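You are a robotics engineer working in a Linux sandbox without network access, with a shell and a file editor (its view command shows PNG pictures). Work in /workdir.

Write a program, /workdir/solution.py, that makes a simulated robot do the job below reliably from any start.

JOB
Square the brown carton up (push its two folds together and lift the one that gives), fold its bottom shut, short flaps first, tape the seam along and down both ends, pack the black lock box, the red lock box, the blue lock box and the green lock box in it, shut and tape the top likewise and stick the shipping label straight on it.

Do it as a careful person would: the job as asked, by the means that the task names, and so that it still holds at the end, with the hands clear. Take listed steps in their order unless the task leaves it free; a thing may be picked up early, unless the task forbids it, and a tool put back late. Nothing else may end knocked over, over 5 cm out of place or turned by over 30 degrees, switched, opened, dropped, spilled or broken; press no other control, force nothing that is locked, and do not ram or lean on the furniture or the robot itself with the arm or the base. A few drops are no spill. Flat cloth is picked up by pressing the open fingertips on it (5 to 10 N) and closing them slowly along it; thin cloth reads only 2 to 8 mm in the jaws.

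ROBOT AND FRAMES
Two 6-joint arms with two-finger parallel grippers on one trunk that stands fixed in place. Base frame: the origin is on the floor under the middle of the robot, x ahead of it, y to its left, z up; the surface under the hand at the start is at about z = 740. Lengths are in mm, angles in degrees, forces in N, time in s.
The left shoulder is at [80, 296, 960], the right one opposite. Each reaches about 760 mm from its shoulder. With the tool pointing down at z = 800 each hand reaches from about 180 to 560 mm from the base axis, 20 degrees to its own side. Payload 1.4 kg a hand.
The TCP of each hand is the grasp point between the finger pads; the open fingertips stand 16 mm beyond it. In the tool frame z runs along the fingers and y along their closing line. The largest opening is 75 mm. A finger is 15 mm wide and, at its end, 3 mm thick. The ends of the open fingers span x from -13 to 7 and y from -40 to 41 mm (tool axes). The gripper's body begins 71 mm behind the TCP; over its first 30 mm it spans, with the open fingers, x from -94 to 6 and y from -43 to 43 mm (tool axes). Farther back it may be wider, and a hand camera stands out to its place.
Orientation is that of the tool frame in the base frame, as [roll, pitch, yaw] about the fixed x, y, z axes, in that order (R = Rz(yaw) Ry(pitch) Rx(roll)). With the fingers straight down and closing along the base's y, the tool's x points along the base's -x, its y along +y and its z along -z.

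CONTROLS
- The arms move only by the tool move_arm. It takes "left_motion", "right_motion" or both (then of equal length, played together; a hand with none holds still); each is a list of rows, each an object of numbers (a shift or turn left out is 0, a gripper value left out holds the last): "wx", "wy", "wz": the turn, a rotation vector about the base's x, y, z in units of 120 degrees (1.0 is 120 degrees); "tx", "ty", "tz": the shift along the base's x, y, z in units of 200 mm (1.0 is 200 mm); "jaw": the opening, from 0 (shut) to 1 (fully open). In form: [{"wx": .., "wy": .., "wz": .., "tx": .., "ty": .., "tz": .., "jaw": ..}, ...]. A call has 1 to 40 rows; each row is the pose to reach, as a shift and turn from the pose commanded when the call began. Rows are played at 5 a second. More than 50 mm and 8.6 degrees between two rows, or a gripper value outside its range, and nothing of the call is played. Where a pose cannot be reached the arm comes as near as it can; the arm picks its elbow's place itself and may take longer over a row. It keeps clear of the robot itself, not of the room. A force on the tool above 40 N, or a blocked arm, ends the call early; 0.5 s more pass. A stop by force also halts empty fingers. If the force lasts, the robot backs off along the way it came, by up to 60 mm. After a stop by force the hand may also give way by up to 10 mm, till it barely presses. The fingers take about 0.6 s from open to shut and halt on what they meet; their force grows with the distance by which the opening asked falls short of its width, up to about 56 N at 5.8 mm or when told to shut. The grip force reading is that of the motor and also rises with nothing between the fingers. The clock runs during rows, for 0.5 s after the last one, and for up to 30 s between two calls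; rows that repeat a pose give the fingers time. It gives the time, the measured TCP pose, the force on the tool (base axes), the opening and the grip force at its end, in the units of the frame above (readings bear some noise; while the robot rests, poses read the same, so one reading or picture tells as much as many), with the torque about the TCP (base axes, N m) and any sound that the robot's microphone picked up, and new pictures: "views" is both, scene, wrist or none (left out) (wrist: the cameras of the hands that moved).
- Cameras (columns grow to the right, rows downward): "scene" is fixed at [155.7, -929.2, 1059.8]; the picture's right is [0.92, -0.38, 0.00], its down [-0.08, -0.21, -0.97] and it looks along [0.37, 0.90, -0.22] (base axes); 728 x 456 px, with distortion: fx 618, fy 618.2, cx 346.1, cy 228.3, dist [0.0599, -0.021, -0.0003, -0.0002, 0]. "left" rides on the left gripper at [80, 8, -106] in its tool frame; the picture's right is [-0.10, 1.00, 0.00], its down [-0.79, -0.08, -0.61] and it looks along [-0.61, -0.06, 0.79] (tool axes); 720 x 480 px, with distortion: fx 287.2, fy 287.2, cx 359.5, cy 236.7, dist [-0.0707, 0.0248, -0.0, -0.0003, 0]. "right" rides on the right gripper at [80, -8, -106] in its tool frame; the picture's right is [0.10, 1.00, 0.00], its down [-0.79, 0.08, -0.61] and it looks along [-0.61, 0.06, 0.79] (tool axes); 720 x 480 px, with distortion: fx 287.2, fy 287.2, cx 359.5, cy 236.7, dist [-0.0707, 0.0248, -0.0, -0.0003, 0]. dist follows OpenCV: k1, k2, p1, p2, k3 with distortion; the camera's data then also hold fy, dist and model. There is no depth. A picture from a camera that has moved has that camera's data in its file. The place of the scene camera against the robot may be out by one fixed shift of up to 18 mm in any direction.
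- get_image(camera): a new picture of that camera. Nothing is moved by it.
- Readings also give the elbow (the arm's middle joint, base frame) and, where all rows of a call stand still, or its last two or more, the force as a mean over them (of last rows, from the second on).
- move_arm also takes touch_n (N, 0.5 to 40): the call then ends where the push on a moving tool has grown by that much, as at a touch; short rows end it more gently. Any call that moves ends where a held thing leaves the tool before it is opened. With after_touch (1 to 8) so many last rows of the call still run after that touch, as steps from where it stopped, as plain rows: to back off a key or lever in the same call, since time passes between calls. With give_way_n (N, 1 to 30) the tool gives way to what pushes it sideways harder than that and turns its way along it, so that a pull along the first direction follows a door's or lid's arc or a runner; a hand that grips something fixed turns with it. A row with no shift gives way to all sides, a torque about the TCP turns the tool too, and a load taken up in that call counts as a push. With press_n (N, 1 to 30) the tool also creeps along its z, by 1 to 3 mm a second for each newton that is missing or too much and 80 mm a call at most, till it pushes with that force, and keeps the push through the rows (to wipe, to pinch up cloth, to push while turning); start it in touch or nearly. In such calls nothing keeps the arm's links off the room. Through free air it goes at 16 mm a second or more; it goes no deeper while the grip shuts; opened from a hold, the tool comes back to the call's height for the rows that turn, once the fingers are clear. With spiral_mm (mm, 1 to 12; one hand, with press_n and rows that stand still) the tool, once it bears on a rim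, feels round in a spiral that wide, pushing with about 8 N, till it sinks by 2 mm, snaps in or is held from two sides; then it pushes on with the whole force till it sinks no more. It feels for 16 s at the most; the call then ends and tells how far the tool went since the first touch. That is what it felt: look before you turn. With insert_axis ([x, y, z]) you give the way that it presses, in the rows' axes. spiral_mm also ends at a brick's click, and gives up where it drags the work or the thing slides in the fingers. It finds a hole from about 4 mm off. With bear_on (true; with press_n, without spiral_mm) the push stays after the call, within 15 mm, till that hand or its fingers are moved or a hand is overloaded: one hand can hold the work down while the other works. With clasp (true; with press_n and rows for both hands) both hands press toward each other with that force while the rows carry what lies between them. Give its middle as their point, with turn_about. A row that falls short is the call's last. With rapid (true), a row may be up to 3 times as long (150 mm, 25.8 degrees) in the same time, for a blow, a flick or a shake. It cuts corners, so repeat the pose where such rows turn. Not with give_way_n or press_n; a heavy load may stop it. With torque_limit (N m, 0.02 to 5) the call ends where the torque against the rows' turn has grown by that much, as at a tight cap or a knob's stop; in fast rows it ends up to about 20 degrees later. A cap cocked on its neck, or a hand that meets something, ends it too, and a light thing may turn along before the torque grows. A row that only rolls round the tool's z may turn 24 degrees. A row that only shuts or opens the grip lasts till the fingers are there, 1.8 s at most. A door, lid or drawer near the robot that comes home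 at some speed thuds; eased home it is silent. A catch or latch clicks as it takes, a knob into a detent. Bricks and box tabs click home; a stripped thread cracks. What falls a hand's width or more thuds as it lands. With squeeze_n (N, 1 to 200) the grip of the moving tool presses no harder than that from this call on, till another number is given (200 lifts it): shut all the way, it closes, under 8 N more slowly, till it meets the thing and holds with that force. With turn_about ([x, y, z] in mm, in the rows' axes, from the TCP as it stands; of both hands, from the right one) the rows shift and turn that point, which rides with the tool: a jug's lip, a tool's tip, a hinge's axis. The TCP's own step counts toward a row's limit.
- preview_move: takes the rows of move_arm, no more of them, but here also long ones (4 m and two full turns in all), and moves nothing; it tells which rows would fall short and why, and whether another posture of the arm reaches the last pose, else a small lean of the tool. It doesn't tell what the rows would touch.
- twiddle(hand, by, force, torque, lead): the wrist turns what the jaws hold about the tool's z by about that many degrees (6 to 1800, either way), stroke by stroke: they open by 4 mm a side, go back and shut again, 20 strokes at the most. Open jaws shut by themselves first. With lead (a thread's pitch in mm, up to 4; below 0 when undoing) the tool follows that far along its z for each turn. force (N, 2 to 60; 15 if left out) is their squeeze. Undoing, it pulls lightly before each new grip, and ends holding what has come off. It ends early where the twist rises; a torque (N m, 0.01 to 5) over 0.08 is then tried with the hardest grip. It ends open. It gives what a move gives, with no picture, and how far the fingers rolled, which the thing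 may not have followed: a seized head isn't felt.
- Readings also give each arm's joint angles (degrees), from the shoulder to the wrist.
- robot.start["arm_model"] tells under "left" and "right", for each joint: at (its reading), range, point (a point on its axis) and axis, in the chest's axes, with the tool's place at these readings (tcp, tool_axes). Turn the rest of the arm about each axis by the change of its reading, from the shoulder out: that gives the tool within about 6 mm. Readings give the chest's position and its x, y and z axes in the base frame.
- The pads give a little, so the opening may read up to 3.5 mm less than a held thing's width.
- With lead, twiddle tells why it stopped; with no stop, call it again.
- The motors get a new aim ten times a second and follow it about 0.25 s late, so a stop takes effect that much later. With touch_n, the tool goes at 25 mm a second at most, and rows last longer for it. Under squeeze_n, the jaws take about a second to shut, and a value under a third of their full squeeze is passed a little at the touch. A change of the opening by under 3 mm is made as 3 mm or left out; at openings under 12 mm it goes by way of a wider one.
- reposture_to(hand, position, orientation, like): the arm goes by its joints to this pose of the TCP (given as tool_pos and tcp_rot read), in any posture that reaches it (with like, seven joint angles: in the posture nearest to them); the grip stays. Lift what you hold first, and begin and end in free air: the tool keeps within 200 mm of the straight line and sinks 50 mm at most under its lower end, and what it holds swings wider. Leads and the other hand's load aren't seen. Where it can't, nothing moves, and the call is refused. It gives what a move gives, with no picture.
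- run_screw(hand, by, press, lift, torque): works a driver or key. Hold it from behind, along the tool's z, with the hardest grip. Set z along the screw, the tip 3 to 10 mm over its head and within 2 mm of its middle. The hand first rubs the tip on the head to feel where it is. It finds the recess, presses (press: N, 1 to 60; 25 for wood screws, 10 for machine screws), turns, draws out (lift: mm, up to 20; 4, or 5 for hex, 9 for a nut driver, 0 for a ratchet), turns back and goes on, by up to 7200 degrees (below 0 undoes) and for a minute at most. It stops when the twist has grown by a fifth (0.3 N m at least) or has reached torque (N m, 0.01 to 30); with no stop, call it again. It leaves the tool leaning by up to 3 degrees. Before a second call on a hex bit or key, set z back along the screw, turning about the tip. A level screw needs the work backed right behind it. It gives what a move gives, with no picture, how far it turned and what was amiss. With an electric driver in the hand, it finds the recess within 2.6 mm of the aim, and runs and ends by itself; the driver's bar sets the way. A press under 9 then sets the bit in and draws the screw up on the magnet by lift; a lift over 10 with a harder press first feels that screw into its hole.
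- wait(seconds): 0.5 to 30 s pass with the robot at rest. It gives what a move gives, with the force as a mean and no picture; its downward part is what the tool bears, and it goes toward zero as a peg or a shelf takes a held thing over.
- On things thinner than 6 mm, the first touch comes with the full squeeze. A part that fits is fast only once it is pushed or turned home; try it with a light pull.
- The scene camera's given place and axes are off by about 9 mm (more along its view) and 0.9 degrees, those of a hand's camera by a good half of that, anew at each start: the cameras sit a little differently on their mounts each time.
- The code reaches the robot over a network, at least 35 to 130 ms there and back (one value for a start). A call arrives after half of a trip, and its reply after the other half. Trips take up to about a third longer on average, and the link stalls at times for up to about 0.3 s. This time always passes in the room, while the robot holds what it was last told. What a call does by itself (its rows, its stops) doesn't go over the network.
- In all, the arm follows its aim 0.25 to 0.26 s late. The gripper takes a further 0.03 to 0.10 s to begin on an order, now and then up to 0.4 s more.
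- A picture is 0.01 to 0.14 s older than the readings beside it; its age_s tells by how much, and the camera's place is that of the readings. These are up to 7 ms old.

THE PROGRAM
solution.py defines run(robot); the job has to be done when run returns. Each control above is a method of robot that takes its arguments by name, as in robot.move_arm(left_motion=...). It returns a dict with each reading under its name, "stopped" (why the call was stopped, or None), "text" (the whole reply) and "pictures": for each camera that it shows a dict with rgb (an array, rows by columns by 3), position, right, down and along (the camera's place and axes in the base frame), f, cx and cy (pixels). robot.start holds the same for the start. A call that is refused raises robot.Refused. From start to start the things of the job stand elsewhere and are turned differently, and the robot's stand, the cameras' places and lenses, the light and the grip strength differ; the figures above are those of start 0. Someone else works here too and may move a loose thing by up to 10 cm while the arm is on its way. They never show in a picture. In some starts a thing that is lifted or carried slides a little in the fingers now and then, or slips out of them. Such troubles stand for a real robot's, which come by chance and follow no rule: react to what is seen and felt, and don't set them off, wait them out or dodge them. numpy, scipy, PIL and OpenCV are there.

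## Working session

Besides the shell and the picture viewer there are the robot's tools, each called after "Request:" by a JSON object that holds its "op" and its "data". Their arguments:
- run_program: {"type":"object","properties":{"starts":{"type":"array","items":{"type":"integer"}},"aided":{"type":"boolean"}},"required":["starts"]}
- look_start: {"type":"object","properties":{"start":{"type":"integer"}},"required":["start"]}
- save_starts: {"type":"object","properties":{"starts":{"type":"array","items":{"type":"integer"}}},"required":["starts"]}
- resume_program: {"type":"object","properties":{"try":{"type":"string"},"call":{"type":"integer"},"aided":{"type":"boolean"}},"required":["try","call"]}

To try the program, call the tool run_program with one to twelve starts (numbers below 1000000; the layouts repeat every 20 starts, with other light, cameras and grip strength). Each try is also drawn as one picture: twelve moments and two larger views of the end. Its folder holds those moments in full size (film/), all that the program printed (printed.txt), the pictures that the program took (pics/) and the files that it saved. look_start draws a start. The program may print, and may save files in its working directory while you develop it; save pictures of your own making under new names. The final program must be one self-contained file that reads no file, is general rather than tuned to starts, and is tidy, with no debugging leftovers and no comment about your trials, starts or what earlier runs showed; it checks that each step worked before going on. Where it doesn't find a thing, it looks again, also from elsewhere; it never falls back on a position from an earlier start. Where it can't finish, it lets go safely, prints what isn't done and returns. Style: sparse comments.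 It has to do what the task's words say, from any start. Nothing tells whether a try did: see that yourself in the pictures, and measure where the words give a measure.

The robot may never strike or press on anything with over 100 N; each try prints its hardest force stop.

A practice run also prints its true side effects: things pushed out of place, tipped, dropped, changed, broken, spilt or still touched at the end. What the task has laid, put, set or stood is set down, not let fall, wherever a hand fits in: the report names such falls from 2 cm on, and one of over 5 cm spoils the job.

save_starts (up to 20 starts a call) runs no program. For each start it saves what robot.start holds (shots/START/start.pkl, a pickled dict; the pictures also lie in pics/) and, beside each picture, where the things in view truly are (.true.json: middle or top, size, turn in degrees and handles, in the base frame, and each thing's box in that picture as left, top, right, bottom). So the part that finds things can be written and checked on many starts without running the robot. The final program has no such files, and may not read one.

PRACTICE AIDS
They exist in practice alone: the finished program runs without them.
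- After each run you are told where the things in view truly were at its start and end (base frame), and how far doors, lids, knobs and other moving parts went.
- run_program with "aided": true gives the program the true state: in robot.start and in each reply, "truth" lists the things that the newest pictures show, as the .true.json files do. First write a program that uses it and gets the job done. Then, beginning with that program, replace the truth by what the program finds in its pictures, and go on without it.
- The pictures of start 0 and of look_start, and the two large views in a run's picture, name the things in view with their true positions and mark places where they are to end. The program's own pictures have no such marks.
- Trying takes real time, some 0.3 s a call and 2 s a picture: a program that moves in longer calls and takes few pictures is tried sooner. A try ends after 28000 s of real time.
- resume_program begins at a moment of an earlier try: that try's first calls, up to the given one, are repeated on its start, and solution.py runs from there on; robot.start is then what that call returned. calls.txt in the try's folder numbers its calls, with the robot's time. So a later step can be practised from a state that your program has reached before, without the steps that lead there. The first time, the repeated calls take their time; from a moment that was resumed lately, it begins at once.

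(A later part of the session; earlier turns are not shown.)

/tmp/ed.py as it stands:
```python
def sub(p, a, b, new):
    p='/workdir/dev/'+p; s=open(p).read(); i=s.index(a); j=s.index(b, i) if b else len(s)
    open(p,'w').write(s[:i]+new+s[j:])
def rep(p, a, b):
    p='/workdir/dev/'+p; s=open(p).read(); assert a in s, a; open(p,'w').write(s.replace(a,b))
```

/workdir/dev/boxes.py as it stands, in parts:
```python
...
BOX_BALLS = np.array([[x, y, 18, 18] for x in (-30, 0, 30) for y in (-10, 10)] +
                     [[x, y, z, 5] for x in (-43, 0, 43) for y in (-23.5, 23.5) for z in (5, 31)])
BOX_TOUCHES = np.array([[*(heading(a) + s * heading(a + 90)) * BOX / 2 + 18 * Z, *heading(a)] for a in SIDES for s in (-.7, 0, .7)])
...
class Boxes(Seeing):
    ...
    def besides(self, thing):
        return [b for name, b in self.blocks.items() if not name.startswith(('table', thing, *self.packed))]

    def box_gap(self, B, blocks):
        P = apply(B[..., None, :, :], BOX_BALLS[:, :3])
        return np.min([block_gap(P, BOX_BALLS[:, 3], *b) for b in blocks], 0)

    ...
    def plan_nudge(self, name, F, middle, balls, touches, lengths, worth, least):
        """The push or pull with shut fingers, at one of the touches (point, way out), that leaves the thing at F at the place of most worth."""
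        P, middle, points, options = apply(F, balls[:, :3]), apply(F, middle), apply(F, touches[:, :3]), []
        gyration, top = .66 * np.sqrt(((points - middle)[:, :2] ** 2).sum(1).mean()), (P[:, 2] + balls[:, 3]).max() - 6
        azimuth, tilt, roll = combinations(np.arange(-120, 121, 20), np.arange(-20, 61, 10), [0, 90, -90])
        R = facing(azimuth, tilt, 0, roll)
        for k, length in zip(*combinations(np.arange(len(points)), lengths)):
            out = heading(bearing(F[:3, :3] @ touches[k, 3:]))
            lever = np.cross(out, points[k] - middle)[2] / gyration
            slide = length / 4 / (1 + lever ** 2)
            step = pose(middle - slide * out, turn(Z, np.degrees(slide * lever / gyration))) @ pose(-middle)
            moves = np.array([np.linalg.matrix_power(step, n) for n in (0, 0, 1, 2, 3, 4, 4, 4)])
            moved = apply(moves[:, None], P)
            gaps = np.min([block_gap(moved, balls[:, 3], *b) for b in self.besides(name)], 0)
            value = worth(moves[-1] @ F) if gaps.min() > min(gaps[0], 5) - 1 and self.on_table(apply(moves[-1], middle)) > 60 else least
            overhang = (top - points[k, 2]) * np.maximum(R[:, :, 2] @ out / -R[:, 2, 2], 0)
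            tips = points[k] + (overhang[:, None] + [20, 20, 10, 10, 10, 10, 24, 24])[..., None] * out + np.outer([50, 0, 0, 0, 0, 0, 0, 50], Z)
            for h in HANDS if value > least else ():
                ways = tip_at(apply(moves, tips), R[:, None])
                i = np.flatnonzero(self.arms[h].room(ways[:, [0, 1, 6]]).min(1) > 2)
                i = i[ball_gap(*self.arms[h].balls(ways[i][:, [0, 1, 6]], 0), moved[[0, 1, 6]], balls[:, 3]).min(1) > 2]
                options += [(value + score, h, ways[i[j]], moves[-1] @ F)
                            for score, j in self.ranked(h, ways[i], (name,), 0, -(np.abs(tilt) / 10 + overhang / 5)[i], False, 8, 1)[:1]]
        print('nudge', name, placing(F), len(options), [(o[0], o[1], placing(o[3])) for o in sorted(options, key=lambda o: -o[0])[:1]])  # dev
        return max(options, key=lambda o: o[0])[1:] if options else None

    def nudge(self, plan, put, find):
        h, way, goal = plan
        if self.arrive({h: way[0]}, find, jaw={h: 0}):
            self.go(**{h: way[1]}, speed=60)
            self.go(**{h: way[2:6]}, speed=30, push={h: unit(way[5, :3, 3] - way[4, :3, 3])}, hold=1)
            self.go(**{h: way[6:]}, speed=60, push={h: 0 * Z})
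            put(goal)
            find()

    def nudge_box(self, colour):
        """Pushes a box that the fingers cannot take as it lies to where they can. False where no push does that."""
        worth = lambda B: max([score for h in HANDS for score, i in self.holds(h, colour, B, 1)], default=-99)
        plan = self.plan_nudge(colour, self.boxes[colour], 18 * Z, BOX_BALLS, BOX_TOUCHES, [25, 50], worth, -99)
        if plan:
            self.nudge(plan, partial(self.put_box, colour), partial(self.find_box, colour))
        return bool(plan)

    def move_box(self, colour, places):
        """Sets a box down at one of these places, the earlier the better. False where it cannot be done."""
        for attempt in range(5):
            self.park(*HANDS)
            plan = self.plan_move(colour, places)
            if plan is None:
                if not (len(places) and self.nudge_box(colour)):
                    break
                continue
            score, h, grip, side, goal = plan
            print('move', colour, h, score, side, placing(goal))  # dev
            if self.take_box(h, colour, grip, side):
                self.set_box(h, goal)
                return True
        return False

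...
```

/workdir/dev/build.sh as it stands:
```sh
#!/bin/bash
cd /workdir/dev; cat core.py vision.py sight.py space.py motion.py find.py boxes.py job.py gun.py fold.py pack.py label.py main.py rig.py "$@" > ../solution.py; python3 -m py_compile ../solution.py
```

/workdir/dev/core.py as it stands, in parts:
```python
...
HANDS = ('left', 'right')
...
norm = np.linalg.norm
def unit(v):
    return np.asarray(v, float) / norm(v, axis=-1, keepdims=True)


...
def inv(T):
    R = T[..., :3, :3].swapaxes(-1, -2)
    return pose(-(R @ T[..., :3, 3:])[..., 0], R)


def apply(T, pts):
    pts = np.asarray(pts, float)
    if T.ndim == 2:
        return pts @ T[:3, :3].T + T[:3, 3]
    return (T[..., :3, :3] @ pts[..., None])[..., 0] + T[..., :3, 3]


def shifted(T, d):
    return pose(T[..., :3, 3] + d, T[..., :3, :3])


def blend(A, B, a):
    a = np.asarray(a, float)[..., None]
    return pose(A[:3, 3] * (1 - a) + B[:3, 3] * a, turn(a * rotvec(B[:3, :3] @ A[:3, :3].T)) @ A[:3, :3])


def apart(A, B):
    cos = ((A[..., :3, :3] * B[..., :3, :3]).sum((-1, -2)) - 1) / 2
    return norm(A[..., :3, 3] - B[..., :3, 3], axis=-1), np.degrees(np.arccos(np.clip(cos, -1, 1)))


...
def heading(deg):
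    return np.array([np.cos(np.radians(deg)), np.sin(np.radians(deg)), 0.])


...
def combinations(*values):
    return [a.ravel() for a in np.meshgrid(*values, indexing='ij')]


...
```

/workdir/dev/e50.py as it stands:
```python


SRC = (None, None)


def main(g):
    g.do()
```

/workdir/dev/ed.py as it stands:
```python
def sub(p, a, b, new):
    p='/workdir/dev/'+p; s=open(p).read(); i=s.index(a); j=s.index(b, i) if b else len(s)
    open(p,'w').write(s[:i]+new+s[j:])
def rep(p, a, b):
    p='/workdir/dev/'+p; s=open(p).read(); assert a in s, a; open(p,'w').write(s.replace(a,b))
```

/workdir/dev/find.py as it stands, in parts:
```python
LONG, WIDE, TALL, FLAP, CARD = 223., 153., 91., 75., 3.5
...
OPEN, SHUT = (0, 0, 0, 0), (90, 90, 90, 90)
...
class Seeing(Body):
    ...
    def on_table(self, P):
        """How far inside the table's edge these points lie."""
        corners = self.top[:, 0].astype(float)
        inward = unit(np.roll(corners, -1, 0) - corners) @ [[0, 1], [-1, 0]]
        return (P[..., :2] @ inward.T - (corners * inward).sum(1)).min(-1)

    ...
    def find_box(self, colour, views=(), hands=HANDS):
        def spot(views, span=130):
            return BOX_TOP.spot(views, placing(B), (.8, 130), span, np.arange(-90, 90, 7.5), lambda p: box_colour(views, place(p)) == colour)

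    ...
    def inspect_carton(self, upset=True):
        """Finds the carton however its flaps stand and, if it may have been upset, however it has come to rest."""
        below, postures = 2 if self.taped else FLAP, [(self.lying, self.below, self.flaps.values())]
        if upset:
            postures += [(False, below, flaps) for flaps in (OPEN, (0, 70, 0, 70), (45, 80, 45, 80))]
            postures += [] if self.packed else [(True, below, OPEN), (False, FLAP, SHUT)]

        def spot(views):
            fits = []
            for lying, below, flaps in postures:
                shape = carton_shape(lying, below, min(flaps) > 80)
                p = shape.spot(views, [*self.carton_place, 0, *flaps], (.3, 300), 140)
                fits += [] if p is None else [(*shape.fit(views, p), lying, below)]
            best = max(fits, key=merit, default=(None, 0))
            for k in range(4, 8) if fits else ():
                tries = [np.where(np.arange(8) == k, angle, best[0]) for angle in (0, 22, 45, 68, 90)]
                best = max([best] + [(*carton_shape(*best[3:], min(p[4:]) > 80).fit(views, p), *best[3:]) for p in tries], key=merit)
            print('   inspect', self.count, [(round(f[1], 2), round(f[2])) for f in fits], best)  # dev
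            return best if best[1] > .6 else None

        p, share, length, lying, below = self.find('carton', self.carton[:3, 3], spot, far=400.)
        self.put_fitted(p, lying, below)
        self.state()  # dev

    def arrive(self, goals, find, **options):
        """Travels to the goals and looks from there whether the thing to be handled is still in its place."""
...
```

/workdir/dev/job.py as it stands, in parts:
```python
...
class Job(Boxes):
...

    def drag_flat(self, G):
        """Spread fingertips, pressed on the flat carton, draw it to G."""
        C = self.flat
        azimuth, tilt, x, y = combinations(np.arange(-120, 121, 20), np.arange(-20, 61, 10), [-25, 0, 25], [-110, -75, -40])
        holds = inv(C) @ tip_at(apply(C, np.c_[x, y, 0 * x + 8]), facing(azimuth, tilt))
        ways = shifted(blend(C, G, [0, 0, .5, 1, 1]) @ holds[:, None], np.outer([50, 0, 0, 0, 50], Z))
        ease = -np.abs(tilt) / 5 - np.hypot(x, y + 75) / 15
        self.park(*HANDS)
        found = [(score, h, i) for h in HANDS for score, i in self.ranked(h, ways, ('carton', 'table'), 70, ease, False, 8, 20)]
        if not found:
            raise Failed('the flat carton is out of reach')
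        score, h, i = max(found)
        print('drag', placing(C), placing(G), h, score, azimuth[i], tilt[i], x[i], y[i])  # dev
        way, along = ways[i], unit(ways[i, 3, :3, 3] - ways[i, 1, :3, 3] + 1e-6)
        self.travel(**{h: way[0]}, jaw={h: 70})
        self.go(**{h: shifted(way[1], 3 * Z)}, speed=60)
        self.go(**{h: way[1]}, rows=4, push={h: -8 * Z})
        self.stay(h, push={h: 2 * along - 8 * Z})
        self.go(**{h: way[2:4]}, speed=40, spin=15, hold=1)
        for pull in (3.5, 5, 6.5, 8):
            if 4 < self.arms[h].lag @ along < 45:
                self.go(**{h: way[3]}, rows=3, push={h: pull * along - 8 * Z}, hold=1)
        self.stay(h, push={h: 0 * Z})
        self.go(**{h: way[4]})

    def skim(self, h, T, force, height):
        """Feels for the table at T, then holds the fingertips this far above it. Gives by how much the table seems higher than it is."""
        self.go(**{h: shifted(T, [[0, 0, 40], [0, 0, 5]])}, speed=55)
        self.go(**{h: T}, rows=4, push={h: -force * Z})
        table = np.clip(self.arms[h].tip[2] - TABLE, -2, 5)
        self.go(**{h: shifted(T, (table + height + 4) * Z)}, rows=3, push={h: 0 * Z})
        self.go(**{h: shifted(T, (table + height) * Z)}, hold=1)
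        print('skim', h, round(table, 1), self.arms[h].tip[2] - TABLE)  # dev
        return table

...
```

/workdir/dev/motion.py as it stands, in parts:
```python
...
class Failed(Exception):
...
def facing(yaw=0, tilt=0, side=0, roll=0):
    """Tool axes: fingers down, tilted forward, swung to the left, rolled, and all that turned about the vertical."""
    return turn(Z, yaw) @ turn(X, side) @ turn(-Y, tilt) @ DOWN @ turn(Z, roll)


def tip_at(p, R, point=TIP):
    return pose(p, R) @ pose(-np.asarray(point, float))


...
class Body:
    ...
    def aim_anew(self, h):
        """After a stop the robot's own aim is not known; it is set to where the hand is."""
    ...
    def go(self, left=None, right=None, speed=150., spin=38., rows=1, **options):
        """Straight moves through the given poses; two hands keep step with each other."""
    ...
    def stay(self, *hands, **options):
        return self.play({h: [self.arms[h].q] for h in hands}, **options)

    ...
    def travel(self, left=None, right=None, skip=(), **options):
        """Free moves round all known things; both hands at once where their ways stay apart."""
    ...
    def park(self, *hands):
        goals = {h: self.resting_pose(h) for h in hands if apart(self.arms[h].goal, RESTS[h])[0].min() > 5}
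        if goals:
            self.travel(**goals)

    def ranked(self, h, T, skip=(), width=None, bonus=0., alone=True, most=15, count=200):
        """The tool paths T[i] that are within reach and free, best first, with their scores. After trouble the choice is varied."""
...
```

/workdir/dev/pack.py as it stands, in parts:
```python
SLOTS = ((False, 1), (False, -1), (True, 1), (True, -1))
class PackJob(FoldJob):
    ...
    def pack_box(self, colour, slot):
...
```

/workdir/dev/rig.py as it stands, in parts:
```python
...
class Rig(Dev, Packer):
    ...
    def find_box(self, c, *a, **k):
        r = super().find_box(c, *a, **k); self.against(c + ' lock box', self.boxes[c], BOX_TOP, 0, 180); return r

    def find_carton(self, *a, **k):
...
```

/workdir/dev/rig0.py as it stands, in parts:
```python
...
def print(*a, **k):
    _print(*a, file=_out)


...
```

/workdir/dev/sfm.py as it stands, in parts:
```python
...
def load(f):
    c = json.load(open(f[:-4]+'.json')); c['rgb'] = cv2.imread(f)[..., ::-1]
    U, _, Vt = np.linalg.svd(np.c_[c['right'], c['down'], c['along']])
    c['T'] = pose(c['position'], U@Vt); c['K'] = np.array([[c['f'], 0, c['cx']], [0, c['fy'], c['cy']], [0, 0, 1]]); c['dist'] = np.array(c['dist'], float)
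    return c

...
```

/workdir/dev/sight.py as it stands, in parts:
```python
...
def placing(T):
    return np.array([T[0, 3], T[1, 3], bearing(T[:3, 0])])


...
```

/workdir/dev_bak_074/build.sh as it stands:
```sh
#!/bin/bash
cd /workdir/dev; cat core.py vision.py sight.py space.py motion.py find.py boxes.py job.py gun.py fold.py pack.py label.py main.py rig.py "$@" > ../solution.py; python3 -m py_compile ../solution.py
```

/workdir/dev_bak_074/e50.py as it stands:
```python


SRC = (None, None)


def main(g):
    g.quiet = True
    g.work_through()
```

View /workdir/v/m.png

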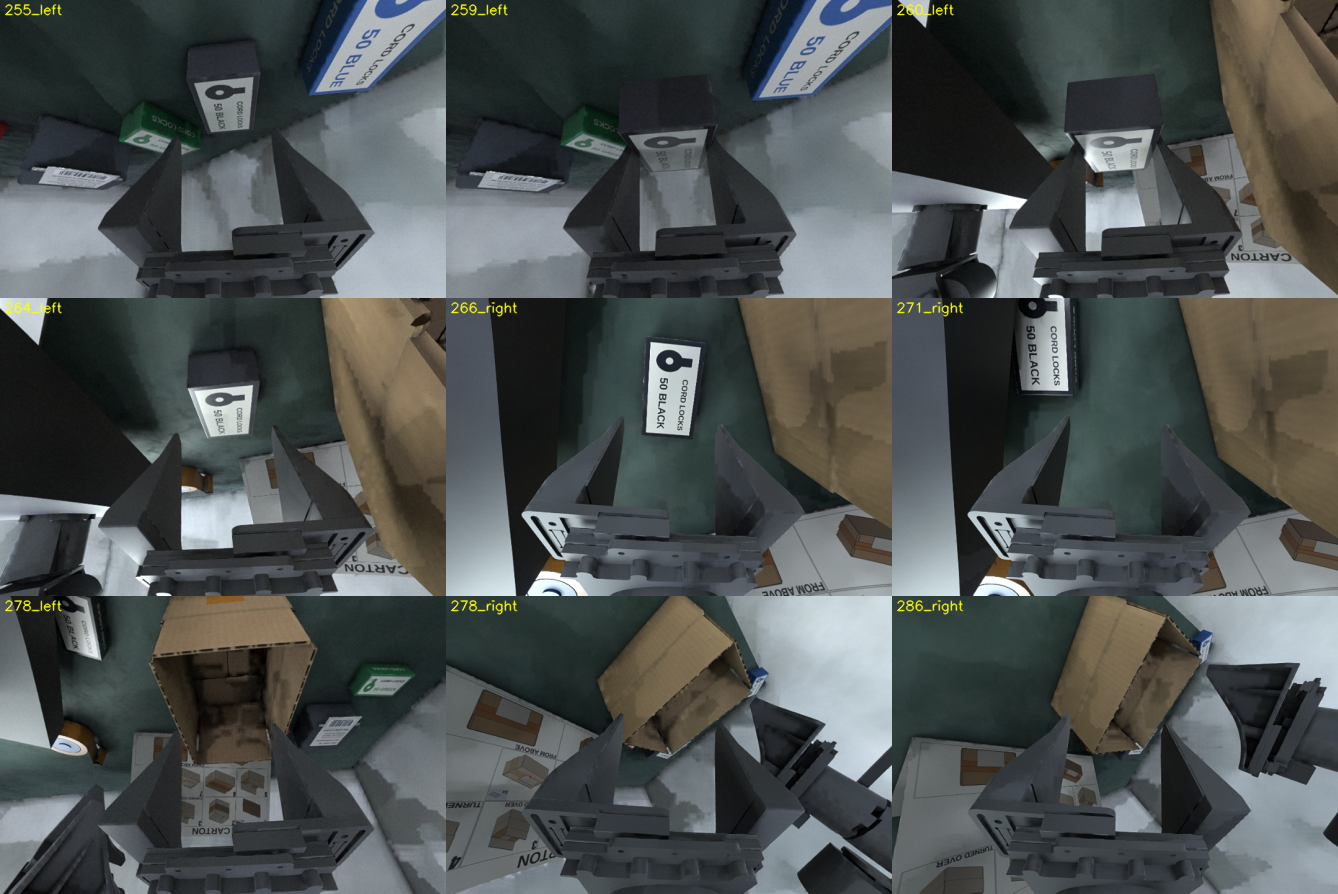

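```bash
cd /workdir/dev; cat > /tmp/e2.py <<'E'
from ed import *
sub('job.py', "    def drag_flat(self", "    def skim(self", '''    def drag_flat(self, G):
        spots = np.transpose(combinations([-25, 0, 25], [-110, -75, -40], [8]))
        self.park(*HANDS)
        plan = self.plan_drag('carton', self.flat, G, spots, [0], 70)
        if plan is None:
            raise Failed('the flat carton is out of reach')
        h, way = plan
        self.travel(**{h: way[0]}, jaw={h: 70})
        self.drag(h, way)

''')
sub('boxes.py', "    def nudge_box(self", "    def move_box(self", '''    def plan_drag(self, name, F, G, spots, sides, jaw):
        """The hand and the way for fingertips that press on a thing, at one of these spots, and draw it from F to G."""
        azimuth, tilt, side, k = combinations(np.arange(-120, 121, 20), np.arange(-20, 61, 10), sides, np.arange(len(spots)))
        holds = inv(F) @ tip_at(apply(F, spots[k]), facing(azimuth, tilt, side))
        ways = shifted(blend(F, G, [0, 0, .5, 1, 1]) @ holds[:, None], np.outer([50, 0, 0, 0, 50], Z))
        ease = -np.hypot(tilt, side) / 5 - norm(spots - spots.mean(0), axis=1)[k] / 15
        found = [(score, h, i) for h in HANDS for score, i in self.ranked(h, ways, (name, 'table'), jaw, ease, False, 8, 20)]
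        score, h, i = max(found, default=(0, None, 0))
        print('drag', name, placing(F), placing(G), h, round(score, 1), azimuth[i], tilt[i], side[i], spots[k[i]])  # dev
        return h and (h, ways[i])

    def drag(self, h, way):
        along = unit(way[3, :3, 3] - way[1, :3, 3] + 1e-6)
        self.go(**{h: shifted(way[1], 3 * Z)}, speed=60)
        self.go(**{h: way[1]}, rows=4, push={h: -8 * Z})
        self.stay(h, push={h: 2 * along - 8 * Z})
        self.go(**{h: way[2:4]}, speed=40, spin=15, hold=1)
        for pull in (3.5, 5, 6.5, 8):
            if 4 < self.arms[h].lag @ along < 45:
                self.go(**{h: way[3]}, rows=3, push={h: pull * along - 8 * Z}, hold=1)
        self.stay(h, push={h: 0 * Z})
        self.go(**{h: way[4]})

    def free_box(self, colour):
        """Pushes or draws a box that the fingers cannot take as it lies to where they can. False where neither does that."""
        B, put, find = self.boxes[colour], partial(self.put_box, colour), partial(self.find_box, colour)
        worth = lambda G: max([score for h in HANDS for score, i in self.holds(h, colour, G, 1)], default=-99)
        plan = self.plan_nudge(colour, B, 18 * Z, BOX_BALLS, BOX_TOUCHES, [25, 50], worth, -99)
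        if plan:
            self.nudge(plan, put, find)
            return True
        moves = np.array([far * heading(a) for far in (40, 70, 100) for a in range(0, 360, 30)])
        paths = shifted(B, moves[:, None] * np.linspace(0, 1, 9)[:, None])
        gaps = self.box_gap(paths, self.besides(colour))
        free = paths[(gaps.min(1) > min(gaps[0, 0], 5) - 1) & (self.on_table(paths[:, -1, :3, 3]) > 60), -1]
        for value, G in sorted(((worth(G) - apart(B, G)[0] / 15, G) for G in free), key=lambda o: -o[0])[:8]:
            plan = value > -99 and self.plan_drag(colour, B, G, np.array([[x, 0, 36] for x in (-20, 0, 20)]), np.arange(-30, 31, 15), 0)
            if plan:
                h, way = plan
                if self.arrive({h: way[0]}, find, jaw={h: 0}):
                    self.drag(h, way)
                    put(G)
                    find()
                return True
        return False

''')
rep('boxes.py', 'self.nudge_box(colour)', 'self.free_box(colour)')
rep('find.py', '''        if upset:
            postures += [(False, below, flaps) for flaps in (OPEN, (0, 70, 0, 70), (45, 80, 45, 80))]
            postures += [] if self.packed else [(True, below, OPEN), (False, FLAP, SHUT)]
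''', '''        if upset:
            standing = [(False, below, flaps) for flaps in (OPEN, (0, 70, 0, 70), (45, 80, 45, 80))] + [(False, FLAP, SHUT)]
            postures += [p for p in standing if self.lying or p[1] == self.below] + [(True, below, OPEN)] * (not self.packed)
''')
E
PYTHONPATH=. python3 /tmp/e2.py; grep -n nudge_box *.py; cat dr.sh; cat dry.py
```

```text
#!/bin/bash
# dr.sh call code run...: dry runs, two at a time
cd /workdir; n=$1; code=$2; shift; shift
printf '%s\n' "$@" | xargs -P 2 -I{} sh -c "timeout 270 python3 dev/dry.py {} $n \"$code\" > /tmp/dry_{}.txt 2>&1"
for r in "$@"; do echo == $r; sed -E 's/([0-9]\.[0-9])[0-9]{4,}/\1/g; s/ +/ /g; s/\[ /[/g; s/\. / /g' /tmp/dry_$r.txt | grep -v "^resumed\|^walls\|in hand" | cut -c1-${W:-150}; done
# dry run against a perfect robot and perfect sight: dry.py run call [experiment code]
import os, sys
os.makedirs('/tmp/dry%d' % os.getpid(), exist_ok=True); os.chdir('/tmp/dry%d' % os.getpid())
open('out.txt','w').close()
exec(open('/workdir/solution.py').read())
src, n0 = sys.argv[1], int(sys.argv[2])
class Fake:
    Refused = Exception
    def __init__(s):
        l = [l for l in pickle.load(open(f'/workdir/runs/{src}/log2.pkl','rb')) if l['n']==n0][0]; s.start = dict(l['reply']); s.r = dict(s.start)
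    def move_arm(s, **a):
        r = dict(s.r); r.pop('pictures', None); r['truth'] = []
        for h in HANDS:
            if h+'_motion' in a:
                T = fk(h, g.arms[h].q)
                r[h+'_tool_pos'] = list(T[:3,3]); r[h+'_tcp_rot'] = list(Rotation.from_matrix(T[:3,:3]).as_euler('xyz', degrees=True))
                n = len(a[h+'_motion']); j = a[h+'_motion'][-1].get('jaw')
                if j is not None: r[h+'_gripper_width'] = 75*j or {20: 55, 200: 22, 15: 22}.get(a.get('squeeze_n'), 3 * ('squeeze_n' in a))
                if j == 0 and a.get('squeeze_n') == 200 and n > 8: r[h+'_gripper_width'] = 0
        r['time'] = round(r['time']+n*.2+.6,1); r['stopped']=None; r['heard']='rip' if g.carrying=='gun' else None
        s.r = r
        return r
class V:
    T = pose(); hide = lambda *a: 0; hand = 'right'
Seeing.seen = lambda s, *a: [V()]
def _find(self, name, target, spot, views=(), hands=HANDS, far=330., wide=None):
    if not views: self.watch(target, hands, far)
    if name == 'carton':
        K = self.carton; return np.array([*K[:2, 3], bearing(K[:3, 1]) - 90, 0, *self.flaps.values()])
    if name == 'label' and self.carrying: return pose()
    if name == 'label' and self.labelled: return placing(self.label_place())
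    if name == "tape gun": return self.gun
    if name == 'flat carton': return placing(self.flat), 1, 1000, 11
    return placing({'flat carton': self.flat, 'tape gun': self.gun, 'label': self.label}.get(name, self.boxes.get(name.split()[0])))
Seeing.find = _find
Shape.fit = lambda s, v, p: (np.array(p, float), 1, 1000 - abs(p[3]))
Shape.carried = lambda s, v, F, *a: (F, 1, 1000)
Shape.fits = []
Rig.wall_angle = lambda s: 0
Shape.spot = lambda s, v, p, *a: p; View.hide = Rig.show_packed = Rig.show_label = Rig.state = Rig.against = Rig.show_box = Rig.show_gun = Rig.frame = Rig.survey = lambda *a: None
Rig.find_carton = Seeing.find_carton; Rig.inspect_carton = lambda s, *a: s.find_carton(); Shape.stays = lambda *a: True
g = Rig(Fake()).resume(src)
g.__dict__.setdefault('home', g.gun); g.__dict__.pop('seen', 0)
try: exec(sys.argv[3]) if len(sys.argv) > 3 else main(g)
except Failed as e: print('FAILED', e)
except Exception as e:
    import traceback; print(traceback.format_exc()[-900:])
_print(''.join(l for l in open('out.txt') if l[0] != '#')[-int(os.environ.get('N', 6000)):], 'end', g.reply['time'], round(time.process_time()), flush=True)
os._exit(0)
```

```bash
cd /workdir; dev/build.sh e50.py; nproc; ls -la runs/09[35]_start*/log2.pkl | awk '{print $5,$9}' | tr '\n' ' '; for p in "179,-177,100" "185,-260,100" "200,-140,100" "215,-290,120"; do (N=900 timeout 500 python3 dev/dry.py 095_start311 218 "g.put_box('black', place([$p])); g.park('right'); g.pack_box('black', SLOTS[0])" 2>&1 | grep -v "^resumed\|in hand" | cut -c1-150 > "/tmp/o_$p.txt") & done; wait; tail -n 30 /tmp/o_*.txt; rm /tmp/o_*.txt
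```

```text
2
8251033 runs/093_start281/log2.pkl 8063876 runs/093_start284/log2.pkl 8958814 runs/095_start305/log2.pkl 8630896 runs/095_start311/log2.pkl 9151527 runs/095_start312/log2.pkl ==> /tmp/o_179,-177,100.txt <==
nudge black [ 179. -177.  100.] 0 []
drag black [ 179. -177.  100.] [ 239.6 -212.   100. ] right 8.7 -60 -20 -15 [-20   0  36]
   TIGHT right 219 platform -17.0
   aside left 219 [240. 330. 990.]
   TIGHT right 220 platform -17.0
FAILED no free way for the right hand to [ 188. -198.  841.]
 end 570.7 9

==> /tmp/o_185,-260,100.txt <==
nudge black [ 185. -260.  100.] 0 []
drag black [ 185. -260.  100.] [ 225. -260.  100.] right 10.1 -80 -10 -15 [-20   0  36]
   TIGHT right 219 platform -14.0
   aside left 219 [240. 330. 990.]
   TIGHT right 220 platform -14.0
FAILED no free way for the right hand to [ 193. -280.  842.]
 end 570.7 9

==> /tmp/o_200,-140,100.txt <==
move black right -2.6435030477797348 16 [ 260. -210.  120.]
   close [0. 0. 0.] 1 1000
   close [0. 0. 0.] 1 1000
slot black 15.4 [ 4.   7.5 23.9 -6.  54.   4.  90.   0. ] [-12.  -0.  20.] [  0. -16.   0.]
 end 604.1 4

==> /tmp/o_215,-290,120.txt <==
   close [0. 0. 0.] 1 1000
slot black 15.4 [ 4.1  7.5 23.1 -6.  54.   4.  90.   0. ] [-20.   0.  20.] [  0. -16.  -0.]
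 end 590.1 2
```

```bash
cd /workdir/dev; grep -n "self.nudge(" *.py; cat > /tmp/e3.py <<'E'
from ed import *
sub('boxes.py', "    def nudge(self", "    def plan_drag(self", '''    def nudge(self, h, way):
        self.go(**{h: way[1]}, speed=60)
        self.go(**{h: way[2:6]}, speed=30, push={h: unit(way[5, :3, 3] - way[4, :3, 3])}, hold=1)
        self.go(**{h: way[6:]}, speed=60, push={h: 0 * Z})

''')
rep('boxes.py', "        return max(options, key=lambda o: o[0])[1:] if options else None\n", "        return (self.nudge, *max(options, key=lambda o: o[0])[1:]) if options else None\n")
rep('boxes.py', "        return h and (h, ways[i])\n", "        return (self.drag, h, ways[i], G) if found else None\n")
sub('boxes.py', "    def free_box(self", "    def move_box(self", '''    def slide(self, plan, put, find):
        """Nudges or drags a thing with shut fingers, if it still is where it was."""
        stroke, h, way, goal = plan
        self.stay(h, jaw={h: 0}, hold=3)
        if self.arrive({h: way[0]}, find):
            stroke(h, way)
            put(goal)
            find()

    def free_box(self, colour):
        """Pushes or draws a box that the fingers cannot take as it lies to where they can. False where neither does that."""
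        B, spots = self.boxes[colour], np.array([[x, 0, 36] for x in (-20, 0, 20)])
        worth = lambda G: max([score for h in HANDS for score, i in self.holds(h, colour, G, 1)], default=-99)
        plan = self.plan_nudge(colour, B, 18 * Z, BOX_BALLS, BOX_TOUCHES, [25, 50], worth, -99)
        if plan is None:
            moves = np.array([far * heading(a) for far in (40, 70, 100) for a in range(0, 360, 30)])
            paths = shifted(B, moves[:, None] * np.linspace(0, 1, 9)[:, None])
            gaps = self.box_gap(paths, self.besides(colour))
            free = paths[(gaps.min(1) > min(gaps[0, 0], 5) - 1) & (self.on_table(paths[:, -1, :3, 3]) > 60), -1]
            values = np.array([worth(G) - apart(B, G)[0] / 15 for G in free])
            plans = (self.plan_drag(colour, B, free[i], spots, np.arange(-30, 31, 15), 0) for i in np.argsort(-values)[:8] if values[i] > -99)
            plan = next(filter(None, plans), None)
        if plan:
            self.slide(plan, partial(self.put_box, colour), partial(self.find_box, colour))
        return bool(plan)

''')
rep('job.py', "self.nudge(plan,", "self.slide(plan,")
rep('job.py', "        h, way = plan\n", "        h, way = plan[1:3]\n")
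E
PYTHONPATH=. python3 /tmp/e3.py; grep -n "self.nudge(" *.py; cd ..; dev/build.sh e50.py;  for p in "179,-177,100" "185,-260,100" "180,-100,90" "181,-330,90"; do (N=900 timeout 500 python3 dev/dry.py 095_start311 218 "g.put_box('black', place([$p])); g.park('right'); g.pack_box('black', SLOTS[0])" 2>&1 | grep -v "^resumed\|in hand\|close" | cut -c1-150 > "/tmp/o_$p.txt") & done; wait; tail -n 30 /tmp/o_*.txt; rm /tmp/o_*.txt
```

```text
boxes.py:201:            self.nudge(plan, put, find)
gun.py:150:            self.nudge(plan, self.put_gun, self.find_gun)
gun.py:159:        self.nudge(plan, self.put_gun, self.find_gun) if plan else self.find_gun()
job.py:286:            self.nudge(plan, lambda G: self.put_carton(moved(G), self.flaps.values(), self.below), self.find_carton)
gun.py:150:            self.nudge(plan, self.put_gun, self.find_gun)
gun.py:159:        self.nudge(plan, self.put_gun, self.find_gun) if plan else self.find_gun()
==> /tmp/o_179,-177,100.txt <==
nudge black [ 179. -177.  100.] 0 []
drag black [ 179. -177.  100.] [ 239.6 -212.   100. ] right 8.7 -60 -20 -15 [-20   0  36]
move black right 30.0 0 [ 260. -210.  120.]
slot black 15.4 [ 4.   7.5 23.9 -6.  54.   4.  90.   0. ] [-12.  -0.  20.] [  0. -16.   0.]
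 end 624.7 11

==> /tmp/o_180,-100,90.txt <==
nudge black [ 180. -100.   90.] 0 []
drag black [ 180. -100.   90.] [ 240.6 -135.    90. ] right -2.0 -80 -20 -15 [-20   0  36]
move black right 27.333333333333336 0 [ 260. -210.  120.]
slot black 15.4 [ 4.   7.5 23.9 -6.  54.   4.  90.   0. ] [-12.  -0.  20.] [  0. -16.   0.]
 end 625.7 7

==> /tmp/o_181,-330,90.txt <==
nudge black [ 181. -330.   90.] 0 []
drag black [ 181. -330.   90.] [ 241.6 -365.    90. ] right 10.0 60 -20 15 [ 0  0 36]
move black right 30.0 0 [ 260. -210.  120.]
slot black 15.4 [ 4.   7.5 23.9 -6.  54.   4.  90.   0. ] [-12.  -0.  20.] [  0. -16.   0.]
 end 625.7 10

==> /tmp/o_185,-260,100.txt <==
nudge black [ 185. -260.  100.] 0 []
drag black [ 185. -260.  100.] [ 225. -260.  100.] right 10.1 -80 -10 -15 [-20   0  36]
move black right 28.0 0 [ 260. -210.  120.]
slot black 15.4 [ 4.   7.5 23.9 -6.  54.   4.  90.   0. ] [-12.  -0.  20.] [  0. -16.   0.]
 end 623.9 11
```

```bash
cd /workdir/dev; sed -i 's/self\.nudge(plan,/self.slide(plan,/' gun.py; sed -n 135,165p gun.py; cat > e58.py <<'E'


SRC = (None, None)


def main(g):
    l = [l for l in pickle.load(open('/workdir/runs/095_start311/log2.pkl', 'rb')) if l['n'] == 218][0]
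    for h in HANDS:
        g.arms[h].par = l['arms'][h]['par']
    g.__dict__.update(l['memo'])
    g.quiet = True
    for h in HANDS:
        g.aim_anew(h)
    g.find_carton()
    g.find_box('black')
    g.quiet = False
    g.pack_box('black', SLOTS[0])
E
./build.sh e58.py
```

```text
            k, j = combinations(np.arange(len(found)), np.arange(len(places)))
            score, i = found[k, 0], found[k, 1].astype(int)
            best = len(k) and self.ranked('right', gun_ways(places[j], grips[i]), ('gun', 'table'), 50, score - j / 10, count=20)
            if best:
                n = best[0][1]
                print('move gun', placing(places[j[n]]), x[i[n]], tilt[i[n]], roll[i[n]], best[0][0])  # dev
                if self.take_gun(grips[i[n]]):
                    return self.lay_gun(places[j[n]])
                continue
            worth = lambda F: 20 + holds(F)[:, 0].max(initial=-20) - abs(norm(apply(F, [-100, -19, 0])[:2] - [60, -300]) - 330) / 4
            touches = GUN_TOUCHES if self.overturned else GUN_TOUCHES[:-1]
            plan = len(places) and self.plan_nudge('gun', self.gun, GUN_MIDDLE, GUN_BALLS, touches, [40, 80, 140], worth, min(worth(self.gun), 10) - 5 * self.doubt)
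            if not plan:
                break
            self.gun_used = True
            self.slide(plan, self.put_gun, self.find_gun)
        raise Failed('the tape gun cannot be moved')

    def topple_gun(self):
        """Tips the gun off its edge, onto its back if there is room."""
        F = self.gun
        middle = [35, 7, 29] + 35 * F[2, :3]
        touches = np.array([[*middle + 27 * out, *out] for out in (Z, -Z)])
        plan = self.plan_nudge('gun', F, middle, GUN_BALLS, touches, [70], lambda G: (F - G)[:3, 3] @ F[:3, 2] / 5, -99)
        self.slide(plan, self.put_gun, self.find_gun) if plan else self.find_gun()

    def right_gun(self):
        for attempt in range(8):
            if self.gun[2, 2] > .5:
                return
            self.park('left')
```

Request:
{"op": "resume_program", "data": {"try": "094_start311", "call": 229, "aided": true}}

```text
start 311: the program ran to its end; ended at 681 s after 39 calls; force stops 0; side effects: none; picture: runs/099_start311/film.png
truly, at the start (base frame, mm): brown carton middle [377.0, -212.0, 742.0], turned -144.0 degrees; black lock box middle [431.0, 20.0, 758.0], turned 5.0 degrees; brown carton inside top [354.0, -181.0, 818.0], turned -144.0 degrees; red lock box middle [532.0, 108.0, 758.0], turned -102.0 degrees; blue lock box middle [521.0, -86.0, 758.0], turned -52.0 degrees; green lock box middle [702.0, 43.0, 758.0], turned 33.0 degrees; shipping label middle [709.0, -85.0, 815.0], turned -144.0 degrees; brown carton back wall middle [256.0, -301.0, 751.0], turned to 178.0 degrees (shut 90.0, open 0.0); brown carton left wall middle [405.0, -192.0, 748.0], turned to 2.0 degrees (shut 90.0, open 0.0); brown carton back bottom flap middle [207.0, -234.0, 751.0],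 turned to 0.0 degrees (shut 90.0, open 0.0); brown carton front bottom flap middle [327.0, -145.0, 742.0], turned to 0.0 degrees (shut 90.0, open 0.0); brown carton left bottom flap middle [358.0, -127.0, 748.0], turned to 0.0 degrees (shut 90.0, open 0.0); brown carton back top flap middle [306.0, -369.0, 751.0], turned to 0.0 degrees (shut 90.0, open 0.0); brown carton front top flap middle [427.0, -280.0, 742.0], turned to 0.0 degrees (shut 90.0, open 0.0); brown carton left top flap middle [453.0, -256.0, 748.0], turned to 0.0 degrees (shut 90.0, open 0.0); carton leaflet middle [544.0, -434.0, 873.0], turned -153.0 degrees
truly, at the end (base frame, mm): brown carton middle [472.0, -65.0, 787.0], turned -51.0 degrees; black lock box middle [375.0, -78.0, 765.0], turned -52.0 degrees; brown carton inside top [412.0, -113.0, 748.0], turned -51.0 degrees; red lock box middle [627.0, -212.0, 758.0], turned -160.0 degrees; blue lock box middle [573.0, 241.0, 758.0], turned 0.0 degrees; green lock box middle [702.0, 43.0, 758.0], turned 33.0 degrees; shipping label middle [709.0, -85.0, 815.0], turned -144.0 degrees; brown carton back top flap middle [353.0, -162.0, 871.0], turned to 1.2 degrees (shut 90.0, open 0.0); brown carton front top flap middle [472.0, -65.0, 871.0], turned to -0.0 degrees (shut 90.0, open 0.0); brown carton left top flap middle [343.0, -27.0, 867.0], turned to 0.8 degrees (shut 90.0, open 0.0); brown carton right top flap middle [482.0, -201.0, 867.0], turned to -0.0 degrees (shut 90.0, open 0.0); brown carton back wall middle [353.0, -162.0, 787.0], turned to 90.5 degrees (shut 90.0, open 0.0); brown carton left wall middle [342.0, -27.0, 787.0], turned to 89.5 degrees (shut 90.0, open 0.0); brown carton right wall middle [482.0, -201.0, 787.0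], turned to 89.5 degrees (shut 90.0, open 0.0); brown carton left bottom flap middle [366.0, -56.0, 746.0], turned to 89.9 degrees (shut 90.0, open 0.0); brown carton back bottom flap middle [383.0, -138.0, 742.0], turned to 90.2 degrees (shut 90.0, open 0.0)
truly, parts that move: brown carton back wall turns from 90 (shut) to 0 (open) degrees: 178 at the start, 45 to 178 on the way, 90.5 at the end; brown carton left wall turns from 90 (shut) to 0 (open) degrees: 2 at the start, 2 to 135 on the way, 89.5 at the end; brown carton back bottom flap turns from 90 (shut) to 0 (open) degrees: 0 at the start, -11.5 to 90.3 on the way, 90.2 at the end; brown carton front bottom flap turns from 90 (shut) to 0 (open) degrees: 0 at the start, -0.1 to 90.3 on the way, 90.2 at the end; brown carton left bottom flap turns from 90 (shut) to 0 (open) degrees: 0 at the start, 0 to 120.6 on the way, 89.9 at the end; brown carton back top flap turns from 90 (shut) to 0 (open) degrees: 0 at the start, 0 to 4.3 on the way, 1.2 at the end; brown carton front top flap turns from 90 (shut) to 0 (open) degrees: 0 at the start, -15.2 to 2.4 on the way, -0 at the end; brown carton left top flap turns from 90 (shut) to 0 (open) degrees: 0 at the start, 0 to 0.8 on the way, 0.8 at the end
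```

```bash
cd /workdir; cat runs/099_start311/out.txt | sed -E 's/([0-9]\.[0-9][0-9])[0-9]{3,}/\1/g; s/ +/ /g' | cut -c1-170 | head -40
```

```text
resumed 0 571.8
 MOVED 1 black lock box [-81. 30. 0.] 4 0
 found 3 carton [ 414.8 -114.4 787.5] 38.9 shear -1.2 [-1. -1. -1. -1.] [(0.88, 3233)] err [ 1.8 -0.8 0.2 -0.2]
 K [ 412.3 -113.6 787.3] yaw 39.1 bb=90 fb=90 lb=90
 found 4 black lock box [ 179. -179.1 103.7] [(0.04, 10), (0.91, 187), (0.49, 128), (0.33, 82), (0.28, 74)] err [-0.8 -1.8 -0.3] 
#5 t=590.1 (18) | l [245.2 329.3 974.2] err [-0.5 -0.7 -0.2] F [-0.1 0.1 0.3] w 74.9 | r [ 245.6 -329.3 973.2] err [-0.1 0.7 -1.2] F [-0. -0.1 0.8] w 75.0
nudge black [ 179. -179.1 103.7] 0 []
drag black [ 179. -179.1 103.7] [ 249. -179.1 103.7] right 5.3 -80 -20 -15 [-20 0 36]
#6 t=597.7 (28) | l [244.9 329.4 973.9] err [-0.8 -0.6 -0.5] F [-0.1 0.1 0.5] w 74.9 | r [ 246. -329.7 973.7] err [ 0.3 0.3 -0.8] F [-0.1 -0.1 0.5] w 0.0
#7 t=601.3 (31) | r [ 182.8 -199.3 825.6] err [-0.9 -0.7 -0.4] F [ 0.1 0.2 -0. ] w 0.0
#8 t=607.4 (37) | l [ 158. -69.2 1009.1] err [-0.8 -0.1 -0.1] F [0.1 0.4 0.4] w 74.9 | r [ 147.9 -247.2 956.3] err [-0.7 -0.5 1.1] F [ 0.1 0.5 -1.5] w 0.0
#9 t=612.2 (42) | l [ 167. -90. 1022.3] err [ 0.3 -0.2 -0.3] F [ 0. -0. 0.4] w 74.9 | r [ 169.5 -203. 977.8] err [-0.2 0.4 -0.2] F [-0.1 -0.1 -0.3] w 0.0
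#10 t=617.2 (48) | l [ 220.3 -9.4 1009. ] err [ 0.8 -0.3 -1.2] F [-0.1 0.2 0.5] w 74.9 | r [ 200.3 -265.9 915.3] err [-0.3 -0.2 -0.3] F [-0. 0.1 -0.1] w 0.0
 found 10 black lock box [ 183.3 -176.8 103. ] [(0.78, 405), (0.83, 432), (0.48, 251), (0.49, 226), (0.4, 210)] err [ 3.5 0.5 -1.1] 
#11 t=623.2 (53) | r [ 182.9 -199.5 825. ] err [-0.8 -0.9 -1. ] F [-0.2 0.4 -0.3] w 0.0
#12 t=624.7 (54) | r [ 182. -199.5 778.9] err [-1.7 -0.9 -0.1] F [-0.2 0.5 -0.4] w 0.0
#13 t=626.2 (55) | r [ 183.2 -198.8 777.5] err [-0.5 -0.3 1.5] F [ -0.5 1.1 -10.2] w 0.0
#14 t=627.0 (56) | r [ 183.1 -199. 777.3] err [-0.7 -0.5 1.3] F [ 1.2 1.7 -11.2] w 0.0
 MOVED 15 black lock box [59. 1. 0.] 1 0
#15 t=629.6 (59) | r [ 243.4 -197.9 777.7] err [-10.4 0.6 1.7] F [ 3.3 -0.9 -7.2] w 0.0
#16 t=631.1 (61) | r [ 250.4 -198.2 778. ] err [-3.3 0.4 2. ] F [ 3.9 0.4 -9.4] w 0.0
#17 t=632.1 (62) | r [ 250. -198.3 778.5] err [-3.7 0.3 2.5] F [ 0.4 0.9 -2.2] w 0.0
#18 t=633.1 (63) | r [ 252.8 -198.9 825.7] err [-0.9 -0.3 -0.3] F [-0.2 0.4 -0.7] w 0.0
#19 t=636.3 (66) | l [ 199.5 -77.1 1009.7] err [-1. 1. 0.6] F [ 0.2 -0.1 -0.2] w 74.9 | r [ 220.4 -236.2 958.4] err [-0.2 -0.3 -0.8] F [-0. -0.3 1.1] w 0.0
 found 19 black lock box [ 246. -175.4 104.8] [(1.0, 520)] err [-0.7 -0.1 -0.3] 
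#20 t=640.0 (68) | l [245.2 329.7 974.4] err [-0.5 -0.3 -0.1] F [0.1 0. 0. ] w 74.9 | r [ 245. -329.9 974.6] err [-0.7 0.1 0.2] F [ 0.2 -0. -0.5] w 0.0
move black right 30.0 0 [ 260. -210. 120.]
#21 t=643.7 (72) | r [ 244.9 -175.5 816.1] err [-1.1 -0.1 0.1] F [ 0.1 0.1 -0.6] w 75.0
 found 21 black lock box [ 246.5 -174.9 104.9] [(1.0, 260)] err [-0.2 0.3 -0.2] 
 close [ 0.1 -0.2 -0.6] 1.0 260
#22 t=645.8 (73) | r [ 245.1 -174.9 754.7] err [-1.5 0.2 -0.7] F [ 0.1 -0.4 1. ] w 75.0
#23 t=648.8 (76) | r [ 245.6 -175.2 754. ] err [-1. 0. -1.3] F [-0.1 -0.8 3.1] w 54.9
#24 t=650.7 (79) | r [ 247.6 -175.4 816. ] err [ 1. -0.2 0.6] F [-0.2 0.2 -0.6] w 54.7
 in hand black [-1.1 -0.4 -0.2] [ 0.2 1. -0.2] 1.0 165
 box 24 black 54.7 ('err', array([-0.1, -1.6, -2. ]), 0.6, 0) F [-0.2 0.2 -0.6]
#25 t=651.8 (81) | r [ 258.8 -210.4 816.3] err [-0.9 -0.8 0.4] F [ 0.2 0.4 -1.1] w 54.7
 in hand black [-1. -0.5 0.2] [ 0.2 1. -0.2] 1.0 165
 box 25 black 54.7 ('err', array([ 0.4, -1.9, -2.7]), 0.1, 0) F [ 0.2 0.4 -1.1]
#26 t=654.1 (84) | r [ 258.1 -209.5 756.5] err [-1.5 -0.2 0.5] F [ 0.2 0.1 -0.4] w 54.7
#27 t=655.1 (85) | l [245.1 329.4 973.8] err [-0.6 -0.6 -0.7] F [-0.1 0.1 0.6] w 74.9 | r [ 257.8 -210.2 754.7] err [-1.8 -1.2 -1.5] F [ 0.1 -0.1 1.9] w 54.7
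```

```bash
cd /workdir/dev; sed -i 's/BOX_TOP.spot(views, placing(B), (.8, 130), span/BOX_TOP.spot(views, placing(B), (.8 - .03 * self.doubt, 130), span/' find.py; grep -n "self.doubt, 130" find.py | cut -c1-200; printf "\n\nSRC = (None, None)\n\n\ndef main(g):\n    g.do(0, 3)\n" > e59.py; ./build.sh e59.py
```

```text
188:            return BOX_TOP.spot(views, placing(B), (.8 - .03 * self.doubt, 130), span, np.arange(-90, 90, 7.5), lambda p: box_colour(views, place(p)) == colour)
```

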